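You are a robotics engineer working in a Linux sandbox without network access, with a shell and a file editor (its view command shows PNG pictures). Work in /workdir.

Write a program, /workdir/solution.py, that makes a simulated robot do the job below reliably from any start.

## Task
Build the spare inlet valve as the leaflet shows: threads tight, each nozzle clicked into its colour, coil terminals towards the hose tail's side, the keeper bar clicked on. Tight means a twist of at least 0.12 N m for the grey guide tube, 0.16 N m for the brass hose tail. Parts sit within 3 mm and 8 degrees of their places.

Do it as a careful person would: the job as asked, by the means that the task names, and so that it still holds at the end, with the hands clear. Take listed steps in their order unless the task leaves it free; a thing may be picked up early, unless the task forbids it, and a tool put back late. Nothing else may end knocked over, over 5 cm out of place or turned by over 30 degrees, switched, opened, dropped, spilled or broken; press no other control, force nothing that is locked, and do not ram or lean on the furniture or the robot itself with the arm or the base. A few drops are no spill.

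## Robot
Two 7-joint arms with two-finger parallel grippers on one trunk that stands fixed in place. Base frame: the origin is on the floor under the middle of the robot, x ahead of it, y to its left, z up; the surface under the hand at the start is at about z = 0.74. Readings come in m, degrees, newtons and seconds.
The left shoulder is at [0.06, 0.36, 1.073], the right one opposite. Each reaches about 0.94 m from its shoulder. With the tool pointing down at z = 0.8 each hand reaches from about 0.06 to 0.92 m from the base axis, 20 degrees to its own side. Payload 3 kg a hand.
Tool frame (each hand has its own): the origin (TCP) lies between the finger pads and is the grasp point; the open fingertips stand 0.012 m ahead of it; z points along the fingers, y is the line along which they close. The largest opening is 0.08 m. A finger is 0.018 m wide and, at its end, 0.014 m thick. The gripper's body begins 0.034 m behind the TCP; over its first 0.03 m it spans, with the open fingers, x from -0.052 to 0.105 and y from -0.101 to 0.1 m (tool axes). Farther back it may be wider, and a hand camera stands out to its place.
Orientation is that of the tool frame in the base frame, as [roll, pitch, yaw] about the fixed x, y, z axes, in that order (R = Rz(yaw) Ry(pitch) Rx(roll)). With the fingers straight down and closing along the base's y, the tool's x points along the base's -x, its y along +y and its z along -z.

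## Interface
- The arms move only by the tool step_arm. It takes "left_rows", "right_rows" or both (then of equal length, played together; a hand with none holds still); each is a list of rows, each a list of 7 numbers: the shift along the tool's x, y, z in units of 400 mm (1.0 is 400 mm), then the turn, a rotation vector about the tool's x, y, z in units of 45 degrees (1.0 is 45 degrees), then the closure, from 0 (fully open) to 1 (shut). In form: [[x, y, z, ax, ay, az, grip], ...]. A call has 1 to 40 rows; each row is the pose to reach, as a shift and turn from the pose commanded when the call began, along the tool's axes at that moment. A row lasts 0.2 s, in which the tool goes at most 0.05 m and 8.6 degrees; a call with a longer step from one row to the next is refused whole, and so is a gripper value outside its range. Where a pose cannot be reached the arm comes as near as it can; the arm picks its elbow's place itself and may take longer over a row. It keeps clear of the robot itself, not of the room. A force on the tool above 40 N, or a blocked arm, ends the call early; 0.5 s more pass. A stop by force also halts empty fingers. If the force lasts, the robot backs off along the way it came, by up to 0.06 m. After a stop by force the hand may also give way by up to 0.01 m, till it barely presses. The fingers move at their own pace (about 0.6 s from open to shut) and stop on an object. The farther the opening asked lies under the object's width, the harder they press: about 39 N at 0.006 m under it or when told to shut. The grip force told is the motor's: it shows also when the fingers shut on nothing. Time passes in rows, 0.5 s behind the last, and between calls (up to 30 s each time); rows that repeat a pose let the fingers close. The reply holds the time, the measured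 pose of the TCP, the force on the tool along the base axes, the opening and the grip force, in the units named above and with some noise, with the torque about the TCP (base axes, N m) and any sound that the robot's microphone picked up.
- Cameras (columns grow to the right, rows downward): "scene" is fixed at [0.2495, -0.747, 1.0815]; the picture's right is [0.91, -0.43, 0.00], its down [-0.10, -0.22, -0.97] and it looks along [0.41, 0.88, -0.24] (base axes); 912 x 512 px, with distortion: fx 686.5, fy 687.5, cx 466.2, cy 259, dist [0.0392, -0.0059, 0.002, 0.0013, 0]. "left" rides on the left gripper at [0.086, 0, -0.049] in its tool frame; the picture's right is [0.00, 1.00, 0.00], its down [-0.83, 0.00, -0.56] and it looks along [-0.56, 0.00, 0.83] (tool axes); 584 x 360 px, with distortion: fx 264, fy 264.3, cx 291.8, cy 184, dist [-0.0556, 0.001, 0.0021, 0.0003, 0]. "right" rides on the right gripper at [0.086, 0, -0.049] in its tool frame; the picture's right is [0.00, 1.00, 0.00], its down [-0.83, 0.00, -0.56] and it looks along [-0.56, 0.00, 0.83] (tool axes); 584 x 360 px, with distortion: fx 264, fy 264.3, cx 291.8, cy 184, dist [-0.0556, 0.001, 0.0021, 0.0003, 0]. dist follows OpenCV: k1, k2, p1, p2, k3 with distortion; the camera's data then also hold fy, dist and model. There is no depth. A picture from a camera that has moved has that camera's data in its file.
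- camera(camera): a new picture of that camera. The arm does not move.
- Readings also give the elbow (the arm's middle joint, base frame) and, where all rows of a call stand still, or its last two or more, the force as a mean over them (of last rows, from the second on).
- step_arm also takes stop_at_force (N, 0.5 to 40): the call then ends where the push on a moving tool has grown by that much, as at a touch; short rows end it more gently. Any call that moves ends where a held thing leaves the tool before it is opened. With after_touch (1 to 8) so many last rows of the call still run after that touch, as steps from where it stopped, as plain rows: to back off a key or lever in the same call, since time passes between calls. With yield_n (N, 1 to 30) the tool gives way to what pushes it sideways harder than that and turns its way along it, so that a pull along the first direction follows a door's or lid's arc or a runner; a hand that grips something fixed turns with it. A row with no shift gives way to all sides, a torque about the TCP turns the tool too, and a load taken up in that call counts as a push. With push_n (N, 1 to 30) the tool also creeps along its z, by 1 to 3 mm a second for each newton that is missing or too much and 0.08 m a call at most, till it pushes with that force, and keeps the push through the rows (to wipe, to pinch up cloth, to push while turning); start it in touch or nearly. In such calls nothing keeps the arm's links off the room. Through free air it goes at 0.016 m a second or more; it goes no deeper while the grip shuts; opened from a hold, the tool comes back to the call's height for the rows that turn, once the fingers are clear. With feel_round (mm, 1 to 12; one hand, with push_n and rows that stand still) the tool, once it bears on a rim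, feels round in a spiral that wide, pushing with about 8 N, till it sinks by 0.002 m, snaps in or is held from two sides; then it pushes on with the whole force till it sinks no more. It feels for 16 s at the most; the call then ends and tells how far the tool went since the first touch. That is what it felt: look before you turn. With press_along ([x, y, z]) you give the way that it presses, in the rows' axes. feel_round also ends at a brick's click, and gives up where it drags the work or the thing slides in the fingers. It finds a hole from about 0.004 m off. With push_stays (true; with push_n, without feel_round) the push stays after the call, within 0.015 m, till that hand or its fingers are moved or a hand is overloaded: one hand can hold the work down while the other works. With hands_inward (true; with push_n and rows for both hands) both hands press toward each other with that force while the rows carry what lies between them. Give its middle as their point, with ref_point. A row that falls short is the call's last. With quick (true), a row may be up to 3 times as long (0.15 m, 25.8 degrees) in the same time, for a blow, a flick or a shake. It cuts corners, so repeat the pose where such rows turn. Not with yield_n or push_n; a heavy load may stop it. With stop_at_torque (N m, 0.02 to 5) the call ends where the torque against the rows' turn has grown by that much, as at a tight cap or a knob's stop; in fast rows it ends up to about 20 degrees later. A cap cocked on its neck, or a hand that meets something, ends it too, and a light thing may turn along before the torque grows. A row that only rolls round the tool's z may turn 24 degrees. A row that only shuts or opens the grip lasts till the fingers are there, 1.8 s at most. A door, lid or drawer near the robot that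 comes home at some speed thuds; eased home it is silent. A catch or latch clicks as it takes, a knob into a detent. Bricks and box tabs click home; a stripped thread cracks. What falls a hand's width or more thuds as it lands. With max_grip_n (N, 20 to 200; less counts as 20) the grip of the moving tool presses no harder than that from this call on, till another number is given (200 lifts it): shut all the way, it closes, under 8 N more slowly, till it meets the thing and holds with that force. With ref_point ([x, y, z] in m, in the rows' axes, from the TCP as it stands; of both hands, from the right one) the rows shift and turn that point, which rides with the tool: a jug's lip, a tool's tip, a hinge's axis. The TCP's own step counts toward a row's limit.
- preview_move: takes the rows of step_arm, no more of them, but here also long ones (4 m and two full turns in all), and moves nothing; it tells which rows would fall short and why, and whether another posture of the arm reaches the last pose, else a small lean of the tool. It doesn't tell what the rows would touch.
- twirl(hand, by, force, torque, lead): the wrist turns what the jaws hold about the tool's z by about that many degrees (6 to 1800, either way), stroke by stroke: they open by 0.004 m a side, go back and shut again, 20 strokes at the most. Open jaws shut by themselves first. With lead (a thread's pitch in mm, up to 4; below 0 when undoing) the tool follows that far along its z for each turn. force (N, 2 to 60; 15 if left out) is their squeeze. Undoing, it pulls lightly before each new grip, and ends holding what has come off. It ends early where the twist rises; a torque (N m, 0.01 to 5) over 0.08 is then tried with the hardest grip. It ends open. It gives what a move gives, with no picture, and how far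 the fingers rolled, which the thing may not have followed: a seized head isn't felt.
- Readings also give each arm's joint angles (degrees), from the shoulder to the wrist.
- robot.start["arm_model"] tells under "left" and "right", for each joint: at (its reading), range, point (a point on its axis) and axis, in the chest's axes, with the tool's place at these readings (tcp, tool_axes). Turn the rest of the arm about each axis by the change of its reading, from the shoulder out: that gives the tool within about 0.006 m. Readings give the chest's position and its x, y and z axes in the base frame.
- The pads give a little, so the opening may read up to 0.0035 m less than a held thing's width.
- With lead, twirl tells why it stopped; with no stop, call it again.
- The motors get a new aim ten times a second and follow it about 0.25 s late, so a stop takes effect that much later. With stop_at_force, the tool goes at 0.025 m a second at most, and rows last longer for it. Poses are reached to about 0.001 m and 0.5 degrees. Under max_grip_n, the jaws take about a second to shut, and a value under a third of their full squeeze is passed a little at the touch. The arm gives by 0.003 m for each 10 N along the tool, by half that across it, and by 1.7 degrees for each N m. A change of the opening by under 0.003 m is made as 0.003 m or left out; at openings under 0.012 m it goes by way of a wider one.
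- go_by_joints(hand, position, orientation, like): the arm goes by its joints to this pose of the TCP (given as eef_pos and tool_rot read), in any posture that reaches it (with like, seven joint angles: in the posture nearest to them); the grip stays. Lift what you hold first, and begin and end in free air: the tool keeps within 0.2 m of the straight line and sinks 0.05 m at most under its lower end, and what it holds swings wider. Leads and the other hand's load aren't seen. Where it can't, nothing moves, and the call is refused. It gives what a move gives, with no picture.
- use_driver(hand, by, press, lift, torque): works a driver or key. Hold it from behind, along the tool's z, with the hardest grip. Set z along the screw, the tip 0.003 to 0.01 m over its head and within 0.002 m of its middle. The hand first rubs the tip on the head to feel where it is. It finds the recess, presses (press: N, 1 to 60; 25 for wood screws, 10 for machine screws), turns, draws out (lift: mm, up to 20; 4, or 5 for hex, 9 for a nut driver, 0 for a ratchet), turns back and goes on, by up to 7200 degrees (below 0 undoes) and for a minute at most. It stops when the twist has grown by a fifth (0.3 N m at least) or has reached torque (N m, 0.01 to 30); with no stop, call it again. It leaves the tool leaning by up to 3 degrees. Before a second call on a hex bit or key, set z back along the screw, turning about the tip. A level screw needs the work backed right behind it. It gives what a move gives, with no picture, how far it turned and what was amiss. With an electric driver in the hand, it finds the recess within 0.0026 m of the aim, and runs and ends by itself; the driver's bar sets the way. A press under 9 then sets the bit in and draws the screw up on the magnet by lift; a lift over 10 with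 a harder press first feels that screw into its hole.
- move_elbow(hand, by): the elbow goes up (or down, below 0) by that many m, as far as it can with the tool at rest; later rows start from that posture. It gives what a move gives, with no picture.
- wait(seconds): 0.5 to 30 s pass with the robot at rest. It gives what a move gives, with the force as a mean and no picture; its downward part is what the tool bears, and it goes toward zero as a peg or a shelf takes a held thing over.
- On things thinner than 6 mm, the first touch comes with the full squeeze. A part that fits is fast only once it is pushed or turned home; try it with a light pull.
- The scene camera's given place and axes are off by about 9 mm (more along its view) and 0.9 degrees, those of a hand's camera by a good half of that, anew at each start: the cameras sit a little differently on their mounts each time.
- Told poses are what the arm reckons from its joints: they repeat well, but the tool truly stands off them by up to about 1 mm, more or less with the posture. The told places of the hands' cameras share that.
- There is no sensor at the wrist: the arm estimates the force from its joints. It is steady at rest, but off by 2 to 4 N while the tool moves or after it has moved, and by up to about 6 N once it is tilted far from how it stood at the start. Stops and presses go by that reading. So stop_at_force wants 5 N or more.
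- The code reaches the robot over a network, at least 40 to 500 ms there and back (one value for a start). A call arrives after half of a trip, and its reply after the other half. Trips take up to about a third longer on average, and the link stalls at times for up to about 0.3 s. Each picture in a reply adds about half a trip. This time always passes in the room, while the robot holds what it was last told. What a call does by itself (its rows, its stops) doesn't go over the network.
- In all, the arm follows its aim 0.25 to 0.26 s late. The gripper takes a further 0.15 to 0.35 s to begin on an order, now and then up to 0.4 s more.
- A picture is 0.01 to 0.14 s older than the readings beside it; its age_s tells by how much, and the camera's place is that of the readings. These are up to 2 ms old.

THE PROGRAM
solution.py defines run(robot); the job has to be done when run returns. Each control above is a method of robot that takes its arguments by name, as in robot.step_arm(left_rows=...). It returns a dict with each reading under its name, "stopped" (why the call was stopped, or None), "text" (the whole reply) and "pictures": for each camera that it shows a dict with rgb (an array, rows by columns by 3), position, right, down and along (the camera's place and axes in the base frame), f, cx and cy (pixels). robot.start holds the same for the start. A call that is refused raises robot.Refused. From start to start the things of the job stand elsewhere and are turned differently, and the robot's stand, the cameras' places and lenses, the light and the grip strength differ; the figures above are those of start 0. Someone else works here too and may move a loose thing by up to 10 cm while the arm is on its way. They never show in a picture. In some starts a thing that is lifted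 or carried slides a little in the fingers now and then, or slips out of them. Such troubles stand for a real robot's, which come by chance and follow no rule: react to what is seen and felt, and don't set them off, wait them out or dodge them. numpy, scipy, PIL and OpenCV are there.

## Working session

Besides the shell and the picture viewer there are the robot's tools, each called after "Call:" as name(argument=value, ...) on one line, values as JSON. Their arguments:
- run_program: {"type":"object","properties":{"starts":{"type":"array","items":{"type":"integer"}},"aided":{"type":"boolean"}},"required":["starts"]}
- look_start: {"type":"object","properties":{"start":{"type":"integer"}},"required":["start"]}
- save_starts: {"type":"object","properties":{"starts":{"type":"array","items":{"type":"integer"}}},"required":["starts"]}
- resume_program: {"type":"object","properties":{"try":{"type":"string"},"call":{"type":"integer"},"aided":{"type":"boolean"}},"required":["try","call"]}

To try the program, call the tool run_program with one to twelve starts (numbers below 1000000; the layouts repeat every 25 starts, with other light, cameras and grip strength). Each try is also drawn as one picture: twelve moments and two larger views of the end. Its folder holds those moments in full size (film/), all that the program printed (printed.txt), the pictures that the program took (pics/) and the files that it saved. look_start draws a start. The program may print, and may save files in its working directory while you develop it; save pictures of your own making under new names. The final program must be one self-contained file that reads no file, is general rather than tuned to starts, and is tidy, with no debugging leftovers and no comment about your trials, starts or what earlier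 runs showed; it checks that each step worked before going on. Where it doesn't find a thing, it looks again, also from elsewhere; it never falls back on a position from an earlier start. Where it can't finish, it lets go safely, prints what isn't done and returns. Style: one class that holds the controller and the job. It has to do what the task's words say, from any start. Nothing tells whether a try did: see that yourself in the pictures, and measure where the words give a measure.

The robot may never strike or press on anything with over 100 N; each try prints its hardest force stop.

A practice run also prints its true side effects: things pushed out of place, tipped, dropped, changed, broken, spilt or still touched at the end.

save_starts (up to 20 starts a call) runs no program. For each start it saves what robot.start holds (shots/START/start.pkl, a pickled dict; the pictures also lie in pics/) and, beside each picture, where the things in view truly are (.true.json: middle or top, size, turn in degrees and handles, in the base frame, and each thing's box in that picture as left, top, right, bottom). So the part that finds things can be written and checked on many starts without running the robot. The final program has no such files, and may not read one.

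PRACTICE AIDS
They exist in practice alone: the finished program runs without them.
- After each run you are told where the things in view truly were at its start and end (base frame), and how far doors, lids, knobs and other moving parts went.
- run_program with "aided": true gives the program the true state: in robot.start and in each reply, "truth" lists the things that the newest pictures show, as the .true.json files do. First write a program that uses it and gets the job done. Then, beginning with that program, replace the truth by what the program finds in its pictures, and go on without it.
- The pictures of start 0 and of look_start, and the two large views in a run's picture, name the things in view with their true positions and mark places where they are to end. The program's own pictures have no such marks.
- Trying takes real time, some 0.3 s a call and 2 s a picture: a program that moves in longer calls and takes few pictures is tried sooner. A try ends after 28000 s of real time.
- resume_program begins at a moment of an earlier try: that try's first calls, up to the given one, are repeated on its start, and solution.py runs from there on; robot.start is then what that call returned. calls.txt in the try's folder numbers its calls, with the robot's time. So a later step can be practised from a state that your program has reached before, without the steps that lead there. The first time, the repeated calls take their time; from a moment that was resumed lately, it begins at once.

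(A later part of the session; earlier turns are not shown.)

```bash
cd /workdir; cat dev/p1.py
```

```text
"""Builds the spare inlet valve with two arms and their hand cameras.

Lengths are in millimetres, angles in degrees, and poses are 4 x 4 matrices in the base frame.
A part's own frame has its origin under its foot and z along its axis as it sits in the valve.
The valve's frame has its origin on the mat under the middle of the seats and x towards the inlet.
"""
import itertools
from types import SimpleNamespace as Record

import cv2
import numpy as np
from numpy.linalg import inv, norm
from scipy.optimize import least_squares
from scipy.spatial import KDTree
from scipy.spatial.transform import Rotation

DBG=0
X, Y, Z = np.eye(3)
SIDE = {"left": 1, "right": -1}
OTHER = {"left": "right", "right": "left"}


# ---------------------------------------------------------------- poses

def shift(x=0.0, y=0.0, z=0.0):
    pose = np.eye(4)
    pose[:3, 3] = x, y, z
    return pose


def turn(axis, degrees=1.0):
    pose = np.eye(4)
    pose[:3, :3] = cv2.Rodrigues(np.radians(degrees) * np.asarray(axis, float))[0]
    return pose


def carry(pose, points):
    return np.asarray(points) @ pose[:3, :3].T + pose[:3, 3]


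def nudged(pose, step):
    """The pose after a shift (step[:3]) and a turn about its origin (step[3:]), in outer axes."""
    result = turn(step[3:]) @ pose
    result[:3, 3] = pose[:3, 3] + step[:3]
    return result


def offset(start, end):
    """The step that nudges start to end."""
    spin = Rotation.from_matrix(end[:3, :3] @ start[:3, :3].T).as_rotvec(degrees=True)
    return np.r_[end[:3, 3] - start[:3, 3], spin]


def bearing(vector):
    return np.degrees(np.arctan2(vector[1], vector[0]))


def angle(a, b):
    return np.degrees(np.arctan2(norm(np.cross(a, b)), np.dot(a, b)))


def wrapped(degrees):
    return (degrees + 180) % 360 - 180


DOWN = turn(Y, 180)


# ---------------------------------------------------------------- shapes

RED, BRICK, ORANGE, YELLOW, GREEN, BLUE, GREY, STEEL, PALE, MAT, DARK = (1 << bit for bit in range(11))
RING = np.array([[np.cos(a), np.sin(a), 0] for a in np.linspace(0, 2 * np.pi, 24, endpoint=False)])


def block(xs, ys, zs, colour=0):
    low, high = np.sort([xs, ys, zs]).T.astype(float)
    corners = np.array(list(itertools.product(xs, ys, zs)), float)
    return Record(low=low, high=high, radius=0, corners=corners, colour=colour)


def cylinder(radius, zs, colour=0, at=(0, 0), bore=0, floor=-np.inf):
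    solid = block((at[0] - radius, at[0] + radius), (at[1] - radius, at[1] + radius), zs, colour)
    solid.radius, solid.at, solid.bore, solid.floor = radius, np.array(at, float), bore, floor
    solid.corners = np.vstack([radius * RING + [*at, z] for z in zs])
    return solid


ROW = (78, 26, -26, -78)
PORT_X, INLET_X = -40, 52
BODY = [block((-15.6, 15.6), (-92.3, 92.3), (0.8, 21.2)),
        cylinder(14.5, (0, 20.7), at=(INLET_X, 0)),
        cylinder(12.9, (20.7, 35.1), at=(INLET_X, 0), bore=10.1, floor=21.6)] + [
    solid for y in ROW for solid in (
        cylinder(13.8, (22.5, 35.2), at=(0, y), bore=10.4, floor=27.8),
        cylinder(2.8, (27.8, 27.9), at=(0, y)),
        cylinder(7.6, (0, 12.5), at=(PORT_X, y)),
        cylinder(8.7, (12.5, 22.2), at=(PORT_X, y)),
        cylinder(6.3, (22.2, 34), at=(PORT_X, y), bore=4.3, floor=22))]
BOARD = block((-164, 102), (-307, 307), (-11, 0))
MAT_MIDDLE, MAT_HALF = np.array([-30, 0]), np.array([131, 306.3])
FIXTURES = ([block((-28, 28), (side * 88, side * 110), (0, 12)) for side in (1, -1)]
            + [block((-135, -95), (side * 48, side * 56), (0, 8)) for side in (1, -1)]
            + [block((-135, 40), (-277, -253), (0, 15))])


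def skin_of(shape, pitch=3):
    """Points spread over a shape's surface."""
    points = []
    for solid in shape:
        xs, ys, zs = (np.linspace(low, high, int((high - low) / pitch) + 2)
                      for low, high in zip(solid.low, solid.high))
        if solid.radius:
            points += [radius * RING[::1 + (radius < 7)] + [*solid.at, z] for z in zs
                       for radius in (np.arange(solid.radius, 0, -5) if z in zs[[0, -1]] else [solid.radius])]
        else:
            grid = np.stack(np.meshgrid(xs, ys, zs), -1).reshape(-1, 3)
            points.append(grid[((grid == solid.low) | (grid == solid.high)).any(1)])
    return np.vstack(points)


def kind_of(name, colour, middle, shape, top, foot=(), turns=range(0, 360, 15)):
    """A kind of part.

    It is sought by a colour whose middle lies at a height on its axis. It is gripped at the top height to be
    fitted, and at one of the foot heights to be handed over. The turns about its axis leave it as it was.
    """
    skin = skin_of(shape, 2)
    return Record(name=name, colour=colour, middle=middle, shape=shape, top=top, foot=foot, turns=turns,
                  skin=skin, size=norm(skin - middle * Z, axis=1).max(), length=skin[:, 2].max())


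STRAINER = kind_of("strainer", ORANGE, 13,
                   [cylinder(9.8, (0, 8.5)), cylinder(9.8, (8.5, 12), ORANGE), cylinder(4, (12, 28), ORANGE)],
                   top=28, foot=(3, 0))
TAIL = kind_of("hose tail", YELLOW, 13,
               [cylinder(16.5, (0, 16), YELLOW), cylinder(7.6, (16, 40), YELLOW, bore=5.4)],
               top=33, foot=(7, 3))
PLUNGER = kind_of("plunger", BRICK, 2, [cylinder(9.8, (0, 4.5), BRICK), cylinder(4, (4.5, 27), STEEL)],
                  top=25, foot=(0, -2.5, 2.5))
TUBE = kind_of("guide tube", GREY, 15, [cylinder(17.4, (0, 15), GREY), cylinder(6, (15, 56), GREY)],
               top=47, foot=(7, 2, -2, 14))
NOZZLES = [kind_of(name + " nozzle", colour, 12, [cylinder(3.6, (0, 8.5), colour), cylinder(7, (8.5, 19.5), colour)],
                   top=20, foot=(-3, -5))
           for name, colour in (("red", RED), ("yellow", YELLOW), ("green", GREEN), ("blue", BLUE))]
COIL = kind_of("coil", BLUE, 14.5,
               [cylinder(16.4, (0, 29), BLUE, bore=6.8), block((14, 21.8), (-8.7, 8.7), (7.5, 20.5), BLUE),
                block((21.8, 30), (4.3, 5.5), (11, 17), YELLOW), block((21.8, 30), (-5.5, -4.3), (11, 17), YELLOW),
                block((-11.8, -11.7), (-11.5, 11.5), (7.6, 19.8), PALE)],
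               top=28, foot=(2, -4), turns=[0])
BAR = kind_of("keeper bar", GREY, 4,
              [block((-11, 11), (-92, 92), (0, 8.5), GREY)] + [cylinder(7.4, (8.5, 8.6), GREY, at=(0, y)) for y in ROW],
              top=9, turns=[0, 180])
KINDS = [BAR, COIL, TUBE, TAIL, STRAINER, PLUNGER, *NOZZLES]


def pads(opening):
    return [block((-9, 9), (side * opening / 2, side * (opening / 2 + 9)), (-5, 9.4)) for side in (1, -1)]


def fingers(opening):
    return [block((-half, half), (side * opening / 2, side * (opening / 2 + thick)), zs) for side in (1, -1)
            for half, thick, zs in ((9.2, 14, (-2, 12.2)), (10, 19, (-14, -2)), (10.5, 27, (-40, -14)))]


def outline(shape, eye):
    """Points on the edges of a shape as seen from the eye, and the way each edge runs there."""
    points, ways = [], []
    for solid in shape:
        size = solid.high - solid.low
        if solid.radius:
            rims = [(solid.radius, solid.low[2]), (solid.radius, solid.high[2])]
            if solid.bore:
                rims.append((solid.bore, solid.high[2]))
                if solid.floor < solid.low[2]:
                    rims.append((solid.bore, solid.low[2]))
            for radius, z in rims:
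                points.append(radius * RING + [*solid.at, z])
                ways.append(np.cross(Z, RING))
            towards = eye[:2] - solid.at
            spread = np.degrees(np.arccos(min(solid.radius / norm(towards), 1)))
            lines = [(turn(Z, bearing(towards) + side * spread)[:3, 0] * solid.radius
                      + [*solid.at, solid.low[2]], 2) for side in (1, -1)]
        else:
            lines = [(corner, k) for corner in solid.corners for k in range(3) if corner[k] == solid.low[k]]
        for start, k in lines:
            count = int(np.clip(size[k] / 2, 0, 16))
            way = np.eye(3)[k]
            points.append(start + np.outer((np.arange(count) + 1) / (count + 1), way * size[k]))
            ways.append(np.tile(way, (count, 1)))
    return np.vstack(points), np.vstack(ways)


def screened(shape, eye, points, slack=0.15):
    """Which of the points the shape hides from the eye."""
    sight = points - eye + 1e-9

    def between(k, low, high):
        a, b = (low - eye[k]) / sight[:, k], (high - eye[k]) / sight[:, k]
        return np.minimum(a, b), np.maximum(a, b)

    def within(radius, at):
        start = eye[:2] - at
        a, b = (sight[:, :2] ** 2).sum(1), sight[:, :2] @ start
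        root = np.sqrt(np.maximum(b * b - a * (start @ start - radius ** 2), 0))
        return (-b - root) / a, (-b + root) / a

    def common(*spans):
        return np.max([span[0] for span in spans], 0), np.min([span[1] for span in spans], 0)

    hidden = np.zeros(len(points), bool)
    for solid in shape:
        if solid.radius:
            spans = [within(solid.radius - slack, solid.at), between(2, solid.low[2], solid.high[2] - slack)]
        else:
            spans = [between(k, solid.low[k] + slack, solid.high[k] - slack) for k in range(3)]
        enter, leave = np.clip(common(*spans), 0, 1)
        hit = leave > enter + 1e-5
        if solid.radius and solid.bore:
            hollow = common(within(solid.bore + slack, solid.at),
                            between(2, solid.floor - slack, solid.high[2] + 1))
            hit &= (hollow[0] > enter) | (hollow[1] < leave)
        hidden |= hit
    return hidden


# ---------------------------------------------------------------- pictures

def camera_pose(picture):
    pose = shift(*1000 * np.asarray(picture["position"]))
    axes = np.transpose([picture["right"], picture["down"], picture["along"]])
    pose[:3, :3] = Rotation.from_matrix(axes).as_matrix()
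    return pose


def straightened(picture):
    """The picture without its distortion, and its camera matrix."""
    lens = np.array([[picture["f"], 0, picture["cx"]], [0, picture["fy"], picture["cy"]], [0, 0, 1]])
    maps = cv2.initUndistortRectifyMap(lens, np.asarray(picture["dist"]), None, lens,
                                       picture["rgb"].shape[1::-1], cv2.CV_32FC1)
    rgb = np.asarray(picture["rgb"], np.float32)
    return cv2.remap(rgb, *maps, cv2.INTER_CUBIC, borderMode=cv2.BORDER_REPLICATE), lens


def table_colour(rgb):
    pixels = rgb[:250].reshape(-1, 3)
    low, high = np.percentile(pixels.sum(1), (85, 98))
    return pixels[(pixels.sum(1) >= low) & (pixels.sum(1) <= high)].mean(0)


def colour_bits(rgb, white):
    """For each pixel, one bit for every colour that it may have."""
    smooth = np.maximum(cv2.GaussianBlur(rgb, (0, 0), 0.7) / np.float32(white), 0)
    red, green, blue = np.log(smooth + 0.04).transpose(2, 0, 1)
    warm, cool, light = red - green, blue - green, smooth.max(2)
    hue, depth = np.degrees(np.arctan2(cool, warm)), np.hypot(warm, cool)
    tint = light - smooth.min(2)
    inner = (tint > 0.36 * cv2.dilate(tint, np.ones((5, 5)))) | (depth > 0.6)
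    tests = {colour: inner & (hue > low) & (hue < high) & (depth > least) for colour, low, high, least in (
        (RED, -8, 20, 0.2), (BRICK, -30, -3, 0.16), (ORANGE, -68, -26, 0.42),
        (YELLOW, -105, -64, 0.2), (GREEN, -160, -120, 0.22), (BLUE, 92, 145, 0.2))}
    near_blue = cv2.dilate(np.uint8(tests[BLUE] & (depth > 0.3)), np.ones((5, 5))) > 0
    tests[RED] |= tests[BRICK] & (cv2.dilate(np.uint8(tests[RED] & (depth > 0.7)), np.ones((7, 7))) > 0)
    tests[GREY] = (cool > np.where(light < 0.2, -0.04, 0.042)) & (warm > -0.11) & (depth < 0.22) & ~near_blue
    tests[STEEL] = (abs(cool) < 0.08) & (abs(warm) < 0.09) & (light < 0.55)
    tests[PALE] = (depth < 0.14) & (warm > -0.1) & (light > 0.3)
    tests[MAT] = (warm < -0.11) & (warm > -0.45) & (cool < 0.06) & (cool > -0.25) & (light < 0.6)
    tests[DARK] = smooth[..., 0] < 0.5 * cv2.dilate(smooth[..., 0], np.ones((31, 31)))
    return sum(test * np.uint16(colour) for colour, test in tests.items())


def eye_of(view):
    return view.tool @ view.mount


def projection(view):
    return view.lens @ inv(eye_of(view))[:3]


def project(view, points):
    matrix = projection(view)
    image = np.asarray(points) @ matrix[:, :3].T + matrix[:, 3]
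    return image[..., :2] / np.maximum(image[..., 2:], 5)


def on_plane(view, pixels, height):
    """Where the sight lines through the pixels meet a level plane."""
    eye = eye_of(view)
    sight = np.c_[pixels, np.ones(len(pixels))] @ (eye[:3, :3] @ inv(view.lens)).T
    return eye[:3, 3] + sight * (height - eye[2, 3]) / np.minimum(sight[:, 2:], -0.05)


def paint(canvas, view, shape, pose, value, grow=0):
    for solid in shape:
        hull = cv2.convexHull(np.int32(np.round(project(view, carry(pose, solid.corners)))))
        cv2.fillConvexPoly(canvas, hull, value)
        if grow:
            cv2.polylines(canvas, [hull], True, value, 2 * grow)


def open_pixels(view, things=(), grow=2):
    """The pixels that show neither the fingers nor any of the things."""
    clear = np.ones(view.rgb.shape[:2], np.uint8)
    for shape, pose in [(fingers(view.opening), view.tool), *things]:
        paint(clear, view, shape, pose, 0, grow)
    return clear


def edge_offsets(view, pixels, normals, reach):
    """How far along each normal the nearest clear edge lies, and how clear it is."""
    steps = np.arange(-reach - 1, reach + 1.01, 0.25)
    profile = 0
    for aside in (-0.7, 0, 0.7):
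        spots = (pixels + aside * normals[:, ::-1] * [1, -1])[:, None] + steps[:, None] * normals[:, None]
        profile = profile + cv2.remap(view.smooth, np.float32(spots), None, cv2.INTER_CUBIC) / 3
    slope, steps = norm(profile[:, 4:] - profile[:, :-4], axis=2), steps[3:-3]
    before, here, after = slope[:, :-2], slope[:, 1:-1], slope[:, 2:]
    merit = ((here >= before) & (here > after)) * here * np.exp(-0.8 * (steps / reach) ** 2)
    best = np.arange(len(pixels)), merit.argmax(1)
    bend = np.minimum(before[best] - 2 * here[best] + after[best], -1e-6)
    found = steps[best[1]] + np.clip(0.125 * (before[best] - after[best]) / bend, -0.25, 0.25)
    return found, (merit[best] > 0) * np.clip((here[best] - 3) / 10, 0, 1)


def edge_terms(view, shape, pose, screens, reach):
    """A shape's visible edge points, with the pull that the picture has on each.

    Returns the points, the pixels that each moves per millimetre, its offset and its weight.
    """
    eye = eye_of(view)
    points, ways = outline(shape, carry(inv(pose), eye[:3, 3]))
    points, ways = carry(pose, points), ways @ pose[:3, :3].T
    pixels = project(view, points)
    keep = ((pixels > 6) & (pixels < np.subtract(view.rgb.shape[1::-1], 7))).all(1)
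    for screen, at in [(shape, pose), *screens]:
        keep[keep] = ~screened(screen, carry(inv(at), eye[:3, 3]), carry(inv(at), points[keep]))
    points, ways, pixels = points[keep], ways[keep], pixels[keep]
    if not len(points):
        return points, points, np.zeros(0), np.zeros(0)
    normals = (project(view, points + 0.1 * ways) - pixels)[:, ::-1] * [1, -1]
< truncated lines 340-429 >
...""Fits a pose to the edges in some (view, screens) pairs, within a doubt about the guess.

    Returns the pose and how well the edges bear it out, from 0 to 1.
    """
    pose, stiffness = guess, 1 / np.square(doubt)
    for reach in reaches:
        points, pulls, offsets, weights = map(np.concatenate, zip(*[
            edge_terms(view, shape, pose, screens, reach) for view, screens in sights]))
        if len(points) < 12:
            return pose, 0.0
        slopes = levers(points, pulls, pose[:3, 3])
        step = np.linalg.solve(slopes.T @ (slopes * weights[:, None]) + np.diag(stiffness),
                               slopes.T @ (weights * offsets) - stiffness * offset(guess, pose))
        pose = nudged(pose, step)
    return pose, weights.mean()


def cover(kind, poses, windows, cell, moves=np.zeros((1, 3))):
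    """How well a shape covers its colours in some (view, clear pixels) pairs.

    Returns the right less the wrong area for each pose and each move of it, and the whole area for each pose.
    """
    shape, poses = [solid for solid in kind.shape if solid.colour], np.asarray(poses)
    turns, places = poses[:, :3, :3].transpose(0, 2, 1), poses[:, None, :3, 3]
    middles = np.array([(solid.low + solid.high) / 2 for solid in shape]) @ turns + places
    middle = middles.mean((0, 1))
    colours = np.array(list({solid.colour for solid in shape}), np.uint16)
    weights = np.where(colours == kind.colour, 1, 0.6)
    scores, areas = np.zeros((len(poses), len(moves))), np.zeros((len(poses), 2))
    for view, clear in windows:
        eye = eye_of(view)
        zoom = max((middle - eye[:3, 3]) @ eye[:3, 2], 30) / view.lens[0, 0] / cell
        outlines = [zoom * project(view, solid.corners @ turns + places) for solid in shape]
        every = np.concatenate(outlines, 1).reshape(-1, 2)
        low = every.min(0)
        size = np.minimum(np.ptp(every, axis=0), 250).astype(int) + 2
        slides = zoom * (project(view, middle + moves) - project(view, middle))
        rim = int(min(abs(slides).max(), 100)) + 1
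        crop = np.c_[np.eye(2) * zoom, rim - low], tuple(size + 2 * rim)
        bits, seen = (cv2.warpAffine(layer, *crop, flags=cv2.INTER_NEAREST) for layer in (view.bits, clear))
        gains = np.float32(np.where(bits[..., None] & colours, weights, -0.6 * weights) * seen[..., None])
        for n, order in enumerate(np.argsort(-norm(middles - eye[:3, 3], axis=2))):
            canvas = np.zeros(size[::-1], np.uint16)
            for k in order:
                hull = cv2.convexHull(np.int32(8 * (outlines[k][n] - low)))
                cv2.fillConvexPoly(canvas, hull, shape[k].colour, cv2.LINE_8, 3)
            matches = cv2.matchTemplate(gains, np.float32(canvas[..., None] == colours), cv2.TM_CCORR)
            scores[n] += cv2.remap(matches, np.float32(slides + rim)[None], None, cv2.INTER_LINEAR)[0]
            main = (canvas == kind.colour) & (seen[rim:-rim, rim:-rim] > 0)
            areas[n] += np.count_nonzero(bits[rim:-rim, rim:-rim][main] & kind.colour), main.sum()
    return scores * cell ** 2, areas[:, 0] / np.maximum(areas[:, 1], 60 / cell ** 2)


def share_covered(kind, pose, windows):
    """The area by which the pictures bear a part's colours out, and which share of the part that is."""
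    scores, shares = cover(kind, [pose], windows, kind.size / 60)
    return scores[0, 0], shares[0]


def attitudes(kind):
    """The ways in which a part may stand, lean or lie."""
    if kind is BAR:
        return [turn(Z, yaw) for yaw in range(-90, 90, 6)]
    tilts, spins = ((0, 25, 90), range(0, 360, 45)) if kind is COIL else ((0, 25, 75, 90, 105, 120, 180), [0])
    return [turn(Z, yaw) @ turn(Y, tilt) @ turn(Z, spin) for tilt in tilts
            for yaw in (range(0, 360, 30 if kind is not COIL else 45) if tilt % 180 else [0]) for spin in spins]


def headroom(points, board):
    """How far the lowest of the points stands above the ground."""
    return (points[:, 2] - ground_at(board, points)).min()


def footing(kind, pose, board):
    """From 1 for a part that rests on the ground to 0 for one far above or below it."""
    gap = headroom(carry(pose, kind.skin), board)
    return 0.8 + 0.2 / (1 + (gap / 3) ** 2) if gap > 0 else 1 / (1 + (gap / 8) ** 2)


def search_pose(kind, spot, windows, board):
    """The few poses near a spot in which a part's shape best covers its colours in the pictures."""
    down = shift(z=-kind.middle)

    def best_of(poses, cells, reach, count):
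        cell = kind.size / cells
        steps = np.linspace(-reach, reach, 2 * min(int(reach / cell), 12) + 1)
        moves = np.array(list(itertools.product(steps, steps, steps[abs(steps) < 14])))
        scores = cover(kind, np.array(poses) @ down, windows, cell, moves)[0]
        poses = [shift(*moves[row.argmax()]) @ pose for pose, row in zip(poses, scores)]
        merits = [row.max() * footing(kind, pose @ down, board) for pose, row in zip(poses, scores)]
        return [poses[k] for k in np.argsort(merits)[::-1][:count]]

    found = []
    for pose in best_of([shift(*spot) @ attitude for attitude in attitudes(kind)], 18,
                        kind.size * (1 if kind is BAR else 0.5), 3):
        for degrees, cells in ((14, 24), (7, 32)):
            axes = [Z / 3] if kind is BAR else pose[:3, :3].T[:2 + (kind is COIL)]
            tips = itertools.product((0, -degrees, degrees), repeat=len(axes))
            pose, = best_of([nudged(pose, np.r_[0, 0, 0, np.dot(tip, axes)]) for tip in tips],
                            cells, kind.size * degrees / 70, 1)
        found.append(pose @ down)
    return found


def colour_cloud(windows, board, colours, low, high, pitch=2):
    """Per colour, the cells over the table that most pictures agree on, as an array of levels, y and x."""
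    levels = np.array([-5, 2, 8, 15, 25])
    size = np.ceil((high - low) / pitch).astype(int)
    seen, found = np.zeros((len(levels), *size[::-1]), np.uint8), {}
    for colour in colours:
        found[colour] = seen.copy()
    for view, clear in windows:
        marked = (view.bits | np.uint16(0x8000)) * clear
        for k, level in enumerate(levels):
            grid = np.array([[pitch, 0, low[0]], [0, pitch, low[1]], [0, 0, level], [0, 0, 1]])
            matrix = projection(view) @ board @ grid
            layer = cv2.warpPerspective(marked, matrix, tuple(size), flags=cv2.WARP_INVERSE_MAP)
            depth = matrix[2, 0] * np.arange(size[0]) + matrix[2, 1] * np.arange(size[1])[:, None] + matrix[2, 2]
            layer[(depth < 0) | (depth > 430)] = 0
            seen[k] += layer > 0
            for colour in colours:
                found[colour][k] += layer & colour > 0
    return {colour: (count >= 2) & (count >= 0.66 * seen) for colour, count in found.items()}, levels


def ground_at(board, points):
    """The height of the mat or the table under each point."""
    spots = carry(inv(board), points)[..., :2]
    on_board = ((spots >= BOARD.low[:2]) & (spots <= BOARD.high[:2])).all(-1)
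    return board[2, 3] + np.where(on_board, 0, BOARD.low[2])


def middle_of(kind, pose):
    return carry(pose, kind.middle * Z)


def tilt_of(pose):
    return angle(pose[:3, 2], Z)


def best_views(views, point, things, count):
    """The nearest views that have the point in plain sight, each with its clear pixels."""
    chosen = []
    for view in sorted(views, key=lambda view: norm(eye_of(view)[:3, 3] - point)):
        column, row = np.int32(project(view, point))
        if 8 < column < view.rgb.shape[1] - 8 and 8 < row < view.rgb.shape[0] - 8 and len(chosen) < count:
            clear = open_pixels(view, things, grow=1)
            if clear[row - 6:row + 7, column - 6:column + 7].mean() > 0.5:
                chosen.append((view, clear))
    return chosen


def settle(kind, pose, windows, things, board):
    """Fits a rough pose to the edges, and sets it on the ground if it is near that."""
    sights = [(view, [(fingers(view.opening), view.tool), *things]) for view, _ in windows]
    pose, support = refine(kind.shape, pose, sights, [2, 2, 2, 8, 8, 8], (3, 2.5, 2, 1.5, 1.5, 1.5))
    if kind is COIL and tilt_of(pose) > 120:
        pose = pose @ COIL_OVER
    if tilt_of(pose) < (14 if kind is PLUNGER else 8):
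        middle = middle_of(kind, pose)
        height = ground_at(board, pose[:3, 3]) if kind is not BAR else pose[2, 3]
        height = min((height, board[2, 3]), key=lambda level: abs(level - pose[2, 3]))
        if abs(height - pose[2, 3]) < 3:
            pose = shift(*middle[:2], height) @ turn(Z, bearing(pose[:3, 0]))
            return refine(kind.shape, pose, sights, [2, 2, 0.1, 1e-3, 1e-3, 8])
    gap = headroom(carry(pose, kind.skin), board)
    return (shift(z=-gap) @ pose if -2.5 < gap < 1.5 else pose), support


def identify(kinds, spot, windows, things, board, guesses=()):
    """The part that best explains the pictures of a spot, or None."""
    best = None
    for kind in kinds if len(windows) > 1 else []:
        rough = search_pose(kind, spot, windows, board) + list(guesses)
        if kind is PLUNGER:
            rough.append(rough[0] @ shift(z=kind.shape[0].high[2]) @ turn(X, 180))
        for pose in rough:
            if share_covered(kind, pose, windows)[1] > 0.45:
                pose, support = settle(kind, pose, windows, things, board)
                area, share = share_covered(kind, pose, windows)
                merit = area * (0.2 + support) * footing(kind, pose, board)
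                if DBG>1: print('    ',kind.name,round(area),round(share,2),round(support,2),round(footing(kind,pose,board),2),round(tilt_of(pose)),round(bearing(pose[:,2])))
                if share > 0.6 and support > 0.2 and (best is None or merit > best.merit):
                    best = Record(kind=kind, pose=pose, seat=None, merit=merit, share=share, support=support)
    return best


def find_parts(views, things, board, kinds, around=None):
    """The parts of these kinds on the table, or within 140 mm of a point, other than the known things."""
    low, high = np.array([-230.0, -460]), np.array([300.0, 460])
    if around is not None:
        middle = carry(inv(board), around)[:2]
        low, high = np.maximum(low, middle - 140), np.minimum(high, middle + 140)
    things, parts = list(things), []
    colours = list(dict.fromkeys(kind.colour for kind in kinds))
    clouds, levels = colour_cloud([(view, open_pixels(view, things)) for view in views], board, colours, low, high)
    for colour in colours:
        cloud = np.float32(clouds[colour])
        cells = carry(board, np.stack(np.meshgrid(levels, *[low[k] + 2 * np.arange(cloud.shape[2 - k]) for k in (1, 0)],
                                                  indexing="ij")[::-1], -1))
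        for _ in range(12):
            mass = cv2.GaussianBlur(cloud.sum(0), (0, 0), 3)
            peak = np.unravel_index(mass.argmax(), mass.shape)
            if mass[peak] < 0.12:
                break
            near = norm(cells[..., :2] - cells[0][peak][:2], axis=-1) < 14
            spot = np.average(cells[near], 0, cloud[near])
            part = identify([kind for kind in kinds if kind.colour == colour], spot,
                            best_views(views, spot, things, 4), things, board)
            if DBG: print(colour, mass[peak].round(2), spot.round(), part and (part.kind.name, "%.2f %.2f"%(part.share,part.support)))
            cloud[near] = 0
            if part:
                parts.append(part)
                things.append((part.kind.shape, part.pose))
                full = cloud > 0
                cloud[full] = distance(part.kind.shape, carry(inv(part.pose), cells[full])) > 7
    return parts


def distance(shape, points):
    """How far each point lies outside a shape."""
    gaps = []
    for solid in shape:
        beyond = np.maximum(solid.low - points, points - solid.high)
        if solid.radius:
            beyond = np.stack([norm(points[..., :2] - solid.at, axis=-1) - solid.radius, beyond[..., 2]], -1)
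        gaps.append(norm(np.maximum(beyond, 0), axis=-1) + np.minimum(beyond.max(-1), 0))
    return np.min(gaps, 0)


COIL_OVER = shift(z=29) @ turn(X, 180)
LEAFLET = [block((0, 6), (-216, 216), (0, 310))]
LEAFLET_LEAN = 30
LEAFLET_DARK = [(-54, 41), (-72, 41), (-102, 41), (-132, 41), (-152, 41), (-102, 71),
                (141, 76), (128, 79), (116, 66), (102, 72), (90, 58), (76, 65), (63, 50)]
LEAFLET_LIGHT = [(-35, 41), (-172, 41), (-70, 64), (-135, 64), (-72, 20), (-102, 20), (-132, 20),
                 (166, 72), (38, 52), (70, 80), (130, 22), (105, 88), (20, 40)]


def find_leaflet(views, board):
    """The leaflet's pose behind the mat, from the two dark drawings along its foot, or None."""
    marks = np.array([(0, y, z) for y, z in LEAFLET_DARK + LEAFLET_LIGHT])
    wanted = np.float32([1] * len(LEAFLET_DARK) + [-1] * len(LEAFLET_LIGHT))
    feet = np.array([(x, y, BOARD.low[2]) for x in range(120, 250, 4) for y in range(-180, 180, 5)])
    darkness = [cv2.GaussianBlur(np.float32(view.bits & DARK > 0), (0, 0), 2) * open_pixels(view) for view in views]
    best, found = 6, None
    for yaw in range(-18, 19, 2):
        attitude = turn(Z, yaw) @ turn(Y, LEAFLET_LEAN)
        points = carry(board, feet[:, None] + carry(attitude, marks))
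        scores = sum(cv2.remap(dark, np.float32(project(view, points)), None, cv2.INTER_NEAREST) @ wanted
                     for view, dark in zip(views, darkness))
        if scores.max() > best:
            best, found = scores.max(), board @ shift(*feet[scores.argmax()]) @ attitude
    if DBG: print('leaflet', best)
    return found


def port_nozzles(views, body):
    """The kinds of nozzle in the order of the ports, from the colours of the ports' collars."""
    votes = np.zeros((4, 4))
    for view, (port, y) in itertools.product(views, enumerate(ROW)):
        collar = np.vstack([8.8 * RING + [PORT_X, y, z] for z in (15, 19)])
        collar = collar[~screened(BODY, carry(inv(body) @ eye_of(view), [0, 0, 0]), collar)]
        pixels = np.float32(project(view, carry(body, collar)))
        bits = cv2.remap(view.bits, pixels[None], None, cv2.INTER_NEAREST) if len(pixels) else np.zeros(0, int)
        votes[port] += [np.count_nonzero(bits & kind.colour) for kind in NOZZLES]
    return [NOZZLES[k] for k in max(itertools.permutations(range(4)), key=lambda order: votes[range(4), order].sum())]


def hidden_share(part, things, eye):
    """The share of a part that the things hide from the eye."""
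    points = carry(part.pose, part.kind.skin[::7])
    return np.any([screened(shape, carry(inv(pose), eye), carry(inv(pose), points)) for shape, pose in things], 0).mean()


def in_the_way(part, things, eye):
    """The things that hide some of a part from the eye, or could be mistaken for it."""
    return [(shape, pose) for shape, pose in things if hidden_share(part, [(shape, pose)], eye) > 0
            or shape is BODY or any(solid.colour == part.kind.colour for solid in shape)]
```

```bash
cd /workdir; sed -n 338,432p dev/p1.py; cat dev/p2.py
```

```text
        return points, points, np.zeros(0), np.zeros(0)
    normals = (project(view, points + 0.1 * ways) - pixels)[:, ::-1] * [1, -1]
    normals /= norm(normals, axis=1, keepdims=True) + 1e-12
    pulls = np.transpose([((project(view, points + 0.01 * axis) - pixels) * normals).sum(1) * 100
                          for axis in np.eye(3)])
    offsets, weights = edge_offsets(view, pixels, normals, reach)
    return points, pulls, offsets, weights / (1 + (offsets / (0.3 * reach)) ** 2)


def levers(points, pulls, origin):
    """Pixels per step of nudged() for points that turn about the origin."""
    return np.c_[pulls, np.radians(np.cross(points - origin, pulls))]


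def rough_board(views, height):
    """The valve's frame from the smallest rectangle round the mat."""
    spots = []
    for view in views:
        mat = cv2.morphologyEx(np.uint8(view.bits & MAT > 0) & open_pixels(view, grow=10),
                               cv2.MORPH_OPEN, np.ones((7, 7)))
        contours = [c[:, 0] for c in cv2.findContours(mat, cv2.RETR_EXTERNAL, cv2.CHAIN_APPROX_NONE)[0]]
        if contours:
            spots.append(on_plane(view, max(contours, key=cv2.contourArea), height)[:, :2])
    if not spots:
        return None
    middle, size, yaw = cv2.minAreaRect(np.float32(np.vstack(spots)))
    if abs(min(size) - 2 * MAT_HALF[0]) > 60 or abs(max(size) - 2 * MAT_HALF[1]) > 90:
        return None
    yaw = (yaw + 90 * (size[0] > size[1]) + 90) % 180 - 90
    return shift(*middle, height) @ turn(Z, yaw) @ shift(*-MAT_MIDDLE)


def calibrate_on_mat(views, board):
    """Moves one camera's mount until the mat's border is a true rectangle in all of its views."""
    mount, told = views[0].mount, views[0].mount.copy()

    def beyond(view, pixels, frame):
        spots = carry(inv(frame), on_plane(view, pixels, frame[2, 3]))[:, :2]
        return (abs(spots - MAT_MIDDLE) - MAT_HALF).max(1)

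    borders = []
    for view in views:
        mat = cv2.morphologyEx(np.uint8(view.bits & MAT > 0), cv2.MORPH_OPEN, np.ones((3, 3)))
        contours = cv2.findContours(mat, cv2.RETR_EXTERNAL, cv2.CHAIN_APPROX_NONE)[0]
        pixels = np.vstack([c[::3, 0] for c in contours if len(c) > 150] or [np.zeros((0, 2), int)])
        clear = cv2.erode(open_pixels(view, grow=14), np.ones((5, 5)), borderValue=0)
        borders.append(pixels[(clear[pixels[:, 1], pixels[:, 0]] > 0) & (abs(beyond(view, pixels, board)) < 30)])

    grains = [abs(beyond(view, pixels + [1, 0], board) - beyond(view, pixels, board)
                  + 1j * (beyond(view, pixels + [0, 1], board) - beyond(view, pixels, board))) + 0.1
              for view, pixels in zip(views, borders)]

    def placed(values):
        mount[:] = nudged(told, values[:6])
        return nudged(board, np.r_[values[6:8], 0, 0, 0, values[8]])

    def misfit(values):
        frame = placed(values)
        misses = [beyond(view, pixels, frame) / grain + values[9]
                  for view, pixels, grain in zip(views, borders, grains)]
        return np.concatenate(misses + [values[:6] / [10, 10, 10, 1, 1, 1]])

    values = np.zeros(10)
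    for scale in (8, 2, 0.7):
        values = least_squares(misfit, values, loss="cauchy", f_scale=scale).x
    if DBG: print(values[9])
    return placed(values)


def calibrate_on_body(views, body, reaches=(6, 5, 4, 3, 3, 2, 2, 2, 1.5, 1.5, 1.5)):
    """Refines one camera's mount and the body's pose on the edges of the body and the finger pads."""
    mount = views[0].mount
    damping = np.diag([0.5] * 3 + [5] * 3 + [0.5] * 3 + [1e9, 1e9, 5])
    for reach in reaches:
        slopes, offsets, weights = [], [], []
        for view in views:
            jaws = [(fingers(view.opening), view.tool)]
            for shape, pose, screens in ((BODY, body, jaws), (pads(view.opening), view.tool, [])):
                points, pulls, found, trust = edge_terms(view, shape, pose, screens, reach)
                own = -levers(carry(inv(view.tool), points), pulls @ view.tool[:3, :3], mount[:3, 3])
                slopes.append(np.c_[own, levers(points, pulls, body[:3, 3]) * (shape is BODY)])
                offsets.append(found)
                weights.append(trust * (1 if shape is BODY else 0.3))
        slopes, offsets, weights = np.vstack(slopes), np.concatenate(offsets), np.concatenate(weights)
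        step = np.linalg.solve(slopes.T @ (slopes * weights[:, None]) + damping, slopes.T @ (weights * offsets))
        mount[:] = nudged(mount, step[:6])
        body = nudged(body, step[6:])
    return body, weights.mean()


def refine(shape, guess, sights, doubt, reaches=(2.5, 2, 1.5, 1.5, 1.5)):
    """Fits a pose to the edges in some (view, screens) pairs, within a doubt about the guess.

    Returns the pose and how well the edges bear it out, from 0 to 1.
    """


# ---------------------------------------------------------------- reach and room

SHOULDER = np.array([60, 360, 1073])
HAND = [block((-27, 27), (-103, 103), (-50, -33)), block((-33, 33), (-103, 103), (-105, -50)),
        block((-54, -25), (-25, 25), (-95, -48)), block((25, 66), (-15, 15), (-100, -52)),
        block((66, 107), (-22, 22), (-85, -39)), block((-48, 48), (-48, 48), (-260, -105))]
HAND_SKIN, LEAFLET_SKIN = skin_of(HAND, 9), skin_of(LEAFLET, 9)
BOARD_SKIN = skin_of([BOARD])
FIXED_SKIN = np.vstack([skin_of(BODY + FIXTURES),
                        BOARD_SKIN[((BOARD_SKIN == BOARD.low) | (BOARD_SKIN == BOARD.high))[:, :2].any(1)]])
OPEN_HAND = fingers(80) + HAND
PAD = 2.2
SPINS = np.array([turn(Z, degrees) for degrees in range(0, 360, 15)])
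FINE_SPINS = np.array([*SPINS, *(turn(Z, half + more) for half in (0, 180) for more in (-10, -5, 5, 10))])
LEANS = np.array([0, -5, 5, -10, 10, -15, 15, -22, 22, -30, 30])


def unit(vectors):
    return vectors / (norm(vectors, axis=-1, keepdims=True) + 1e-12)


def across(vectors, axes):
    """The unit vectors at right angles to the axes that come nearest to the vectors."""
    return unit(vectors - (vectors * axes).sum(-1, keepdims=True) * axes)


def posture(hand, tools):
    """For each tool pose, roughly: the span from shoulder to wrist, the wrist's bend and its roll from mid-range."""
    tools = np.asarray(tools)
    forearm = flange = tools[..., :3, 3] - 207 * tools[..., :3, 2] - SHOULDER * [1, SIDE[hand], 1]
    for _ in range(3):
        wrist = flange - 88 * across(forearm, tools[..., :3, 2])
        span = norm(wrist, axis=-1, keepdims=True)
        cosine = np.minimum((span ** 2 + 393 ** 2 - 327 ** 2) / (2 * 393 * span), 1)
        forearm = cosine * unit(wrist) + np.sqrt(1 - cosine ** 2) * across(-Z, unit(wrist))
    x, y, z = np.moveaxis((forearm[..., None] * tools[..., :3, :3]).sum(-2), -1, 0)
    roll = wrapped(45 - SIDE[hand] * np.degrees(np.arctan2(y, -x)))
    return span[..., 0], np.degrees(np.arccos(np.clip(z, -1, 1))), roll


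def strain(hand, tools):
    """For each tool pose, a cost that grows near the arm's limits and is infinite beyond them."""
    span, bend, roll = posture(hand, tools)
    excess = np.maximum([(span - 690) / 12, (32 - bend) / 10, (abs(roll) - 90) / 35], 0)
    return np.where((span < 715) & (bend > 14) & (abs(roll) < 150), (excess ** 2).sum(0), np.inf)


def gap_to(points, shape, tool):
    """The least gap, up to 10 mm, between the points and a shape that rides on the tool."""
    local = (points - tool[:3, 3]) @ tool[:3, :3]
    local = local[local[:, 2] < 22]
    least = 10
    for solid in shape:
        near = local[(abs(local[:, 0] - (solid.low[0] + solid.high[0]) / 2) < (solid.high[0] - solid.low[0]) / 2 + 10)
                     & (local[:, 2] < solid.high[2] + 10)]
        least = distance([solid], near).min(initial=least)
    return least


def crowding(tool, opening, points, board):
    """A cost that grows as the gripper comes near the points or the ground, and is infinite where it touches."""
    shape = fingers(opening) + HAND
    if headroom(carry(tool, corners_of(shape)), board) < 0.4:
        return np.inf
    gap = gap_to(points, shape, tool)
    return max(6 - gap, 0) ** 2 / 4 if gap > 1 else np.inf


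def grasps(heights, pitches, spins):
    """Tool poses in a part's frame that close square to its axis, each with a cost.

    At pitch 0 the tool comes from the part's top; at 90 from its side, with the camera towards the foot.
    """
    poses = [spins @ shift(z=height) @ turn(Y, -pitch) @ DOWN @ shift(z=-PAD)
             for height in heights for pitch in pitches]
    return np.concatenate(poses), np.repeat(np.arange(len(heights)), len(pitches) * len(spins)) * 1.0


def leaning(hand, point, degrees):
    """The turn that leans an upright tool at the point back towards its shoulder."""
    return turn(unit(np.cross(point - SHOULDER * [1, SIDE[hand], 1], Z)), degrees)


def rough_grasps(hand, part):
    """Tool poses in a part's frame that close on it any way round, each with a cost."""
    poses, costs = [], []
    for share, lean, aside in itertools.product((0.5, 0.25, 0.75, 0, 1), (0, 8, 15, 22, 30), (0, -4, 4, -8, 8)):
        spot = carry(part.pose, share * part.kind.length * Z)
        tools = inv(part.pose) @ shift(*spot) @ leaning(hand, spot, lean) @ SPINS @ DOWN @ shift(aside, 0, -PAD)
        askew = np.degrees(np.arcsin(np.minimum(abs(tools[:, 2, 1]), 1)))
        poses.append(tools)
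        costs.append(np.minimum(askew, 95 - askew) / 6 + abs(aside) / 4 + abs(share - 0.5) * 4)
    return np.concatenate(poses), np.concatenate(costs)


def bite(kind, grasp):
    """The width of the part between the pads, the middle of that width and the length on which both pads bear."""
    local = carry(inv(grasp), kind.skin)
    local = local[(abs(local[:, 0]) < 9) & (local[:, 2] > -6) & (local[:, 2] < 12)]
    if not len(local):
        return 0, 0, 0
    ys = local[:, 1]
    bearing_on = [local[(edge < 0.6) & (local[:, 2] < 9.6), ::2] for edge in (ys - ys.min(), ys.max() - ys)]
    return np.ptp(ys), (ys.min() + ys.max()) / 2, min(norm(np.ptp(spots, axis=0)) if len(spots) else 0
                                                      for spots in bearing_on)


def fits_part(kind, grasp, width):
    """Whether the gripper touches nothing of the part but its grip."""
    return gap_to(kind.skin, fingers(width + 4) + HAND, grasp) > 1.1


def slant(tools):
    """The angle between each tool's axis and straight down."""
    return np.degrees(np.arccos(np.clip(-tools[..., 2, 2], -1, 1)))


def corners_of(shape):
    return np.vstack([solid.corners for solid in shape])


def lowest(shape, pose):
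    return carry(pose, corners_of(shape))[:, 2].min()


def meeting_attitude(giver, giving, taking):
    """How to turn a part so that the two grasps on it face each other, each leaning in from its own side."""
    apart = unit(giving[:3, 2] - taking[:3, 2])
    down = across(giving[:3, 2] + taking[:3, 2] + (giving[:3, 0] + taking[:3, 0]) / 4, apart)
    attitude = np.eye(4)
    inward = -SIDE[giver] * Y
    attitude[:3, :3] = np.transpose([inward, -Z, np.cross(inward, -Z)]) @ [apart, down, np.cross(apart, down)]
    return attitude


def glide(hand, start, end, pace):
    """Poses from start to end, at most a pace apart, that roll the way round which the last joint allows."""
    swing = unit(np.cross(start[:3, 2], end[:3, 2])) * angle(start[:3, 2], end[:3, 2])
    rest = bearing((inv(turn(swing) @ start) @ end)[:3, 0])
    ways = []
    for roll in sorted((rest, rest - 360, rest + 360), key=abs):
        count = int(max(norm(end[:3, 3] - start[:3, 3]) / pace, np.hypot(norm(swing), roll) / 8)) + 1
        ways.append([nudged(start @ turn(Z, share * roll), share * np.r_[end[:3, 3] - start[:3, 3], swing])
                     for share in np.arange(1, count + 1) / count])
        if abs(np.diff(posture(hand, [start] + ways[-1])[2])).max() < 120:
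            return ways[-1]
    return ways[0]
```

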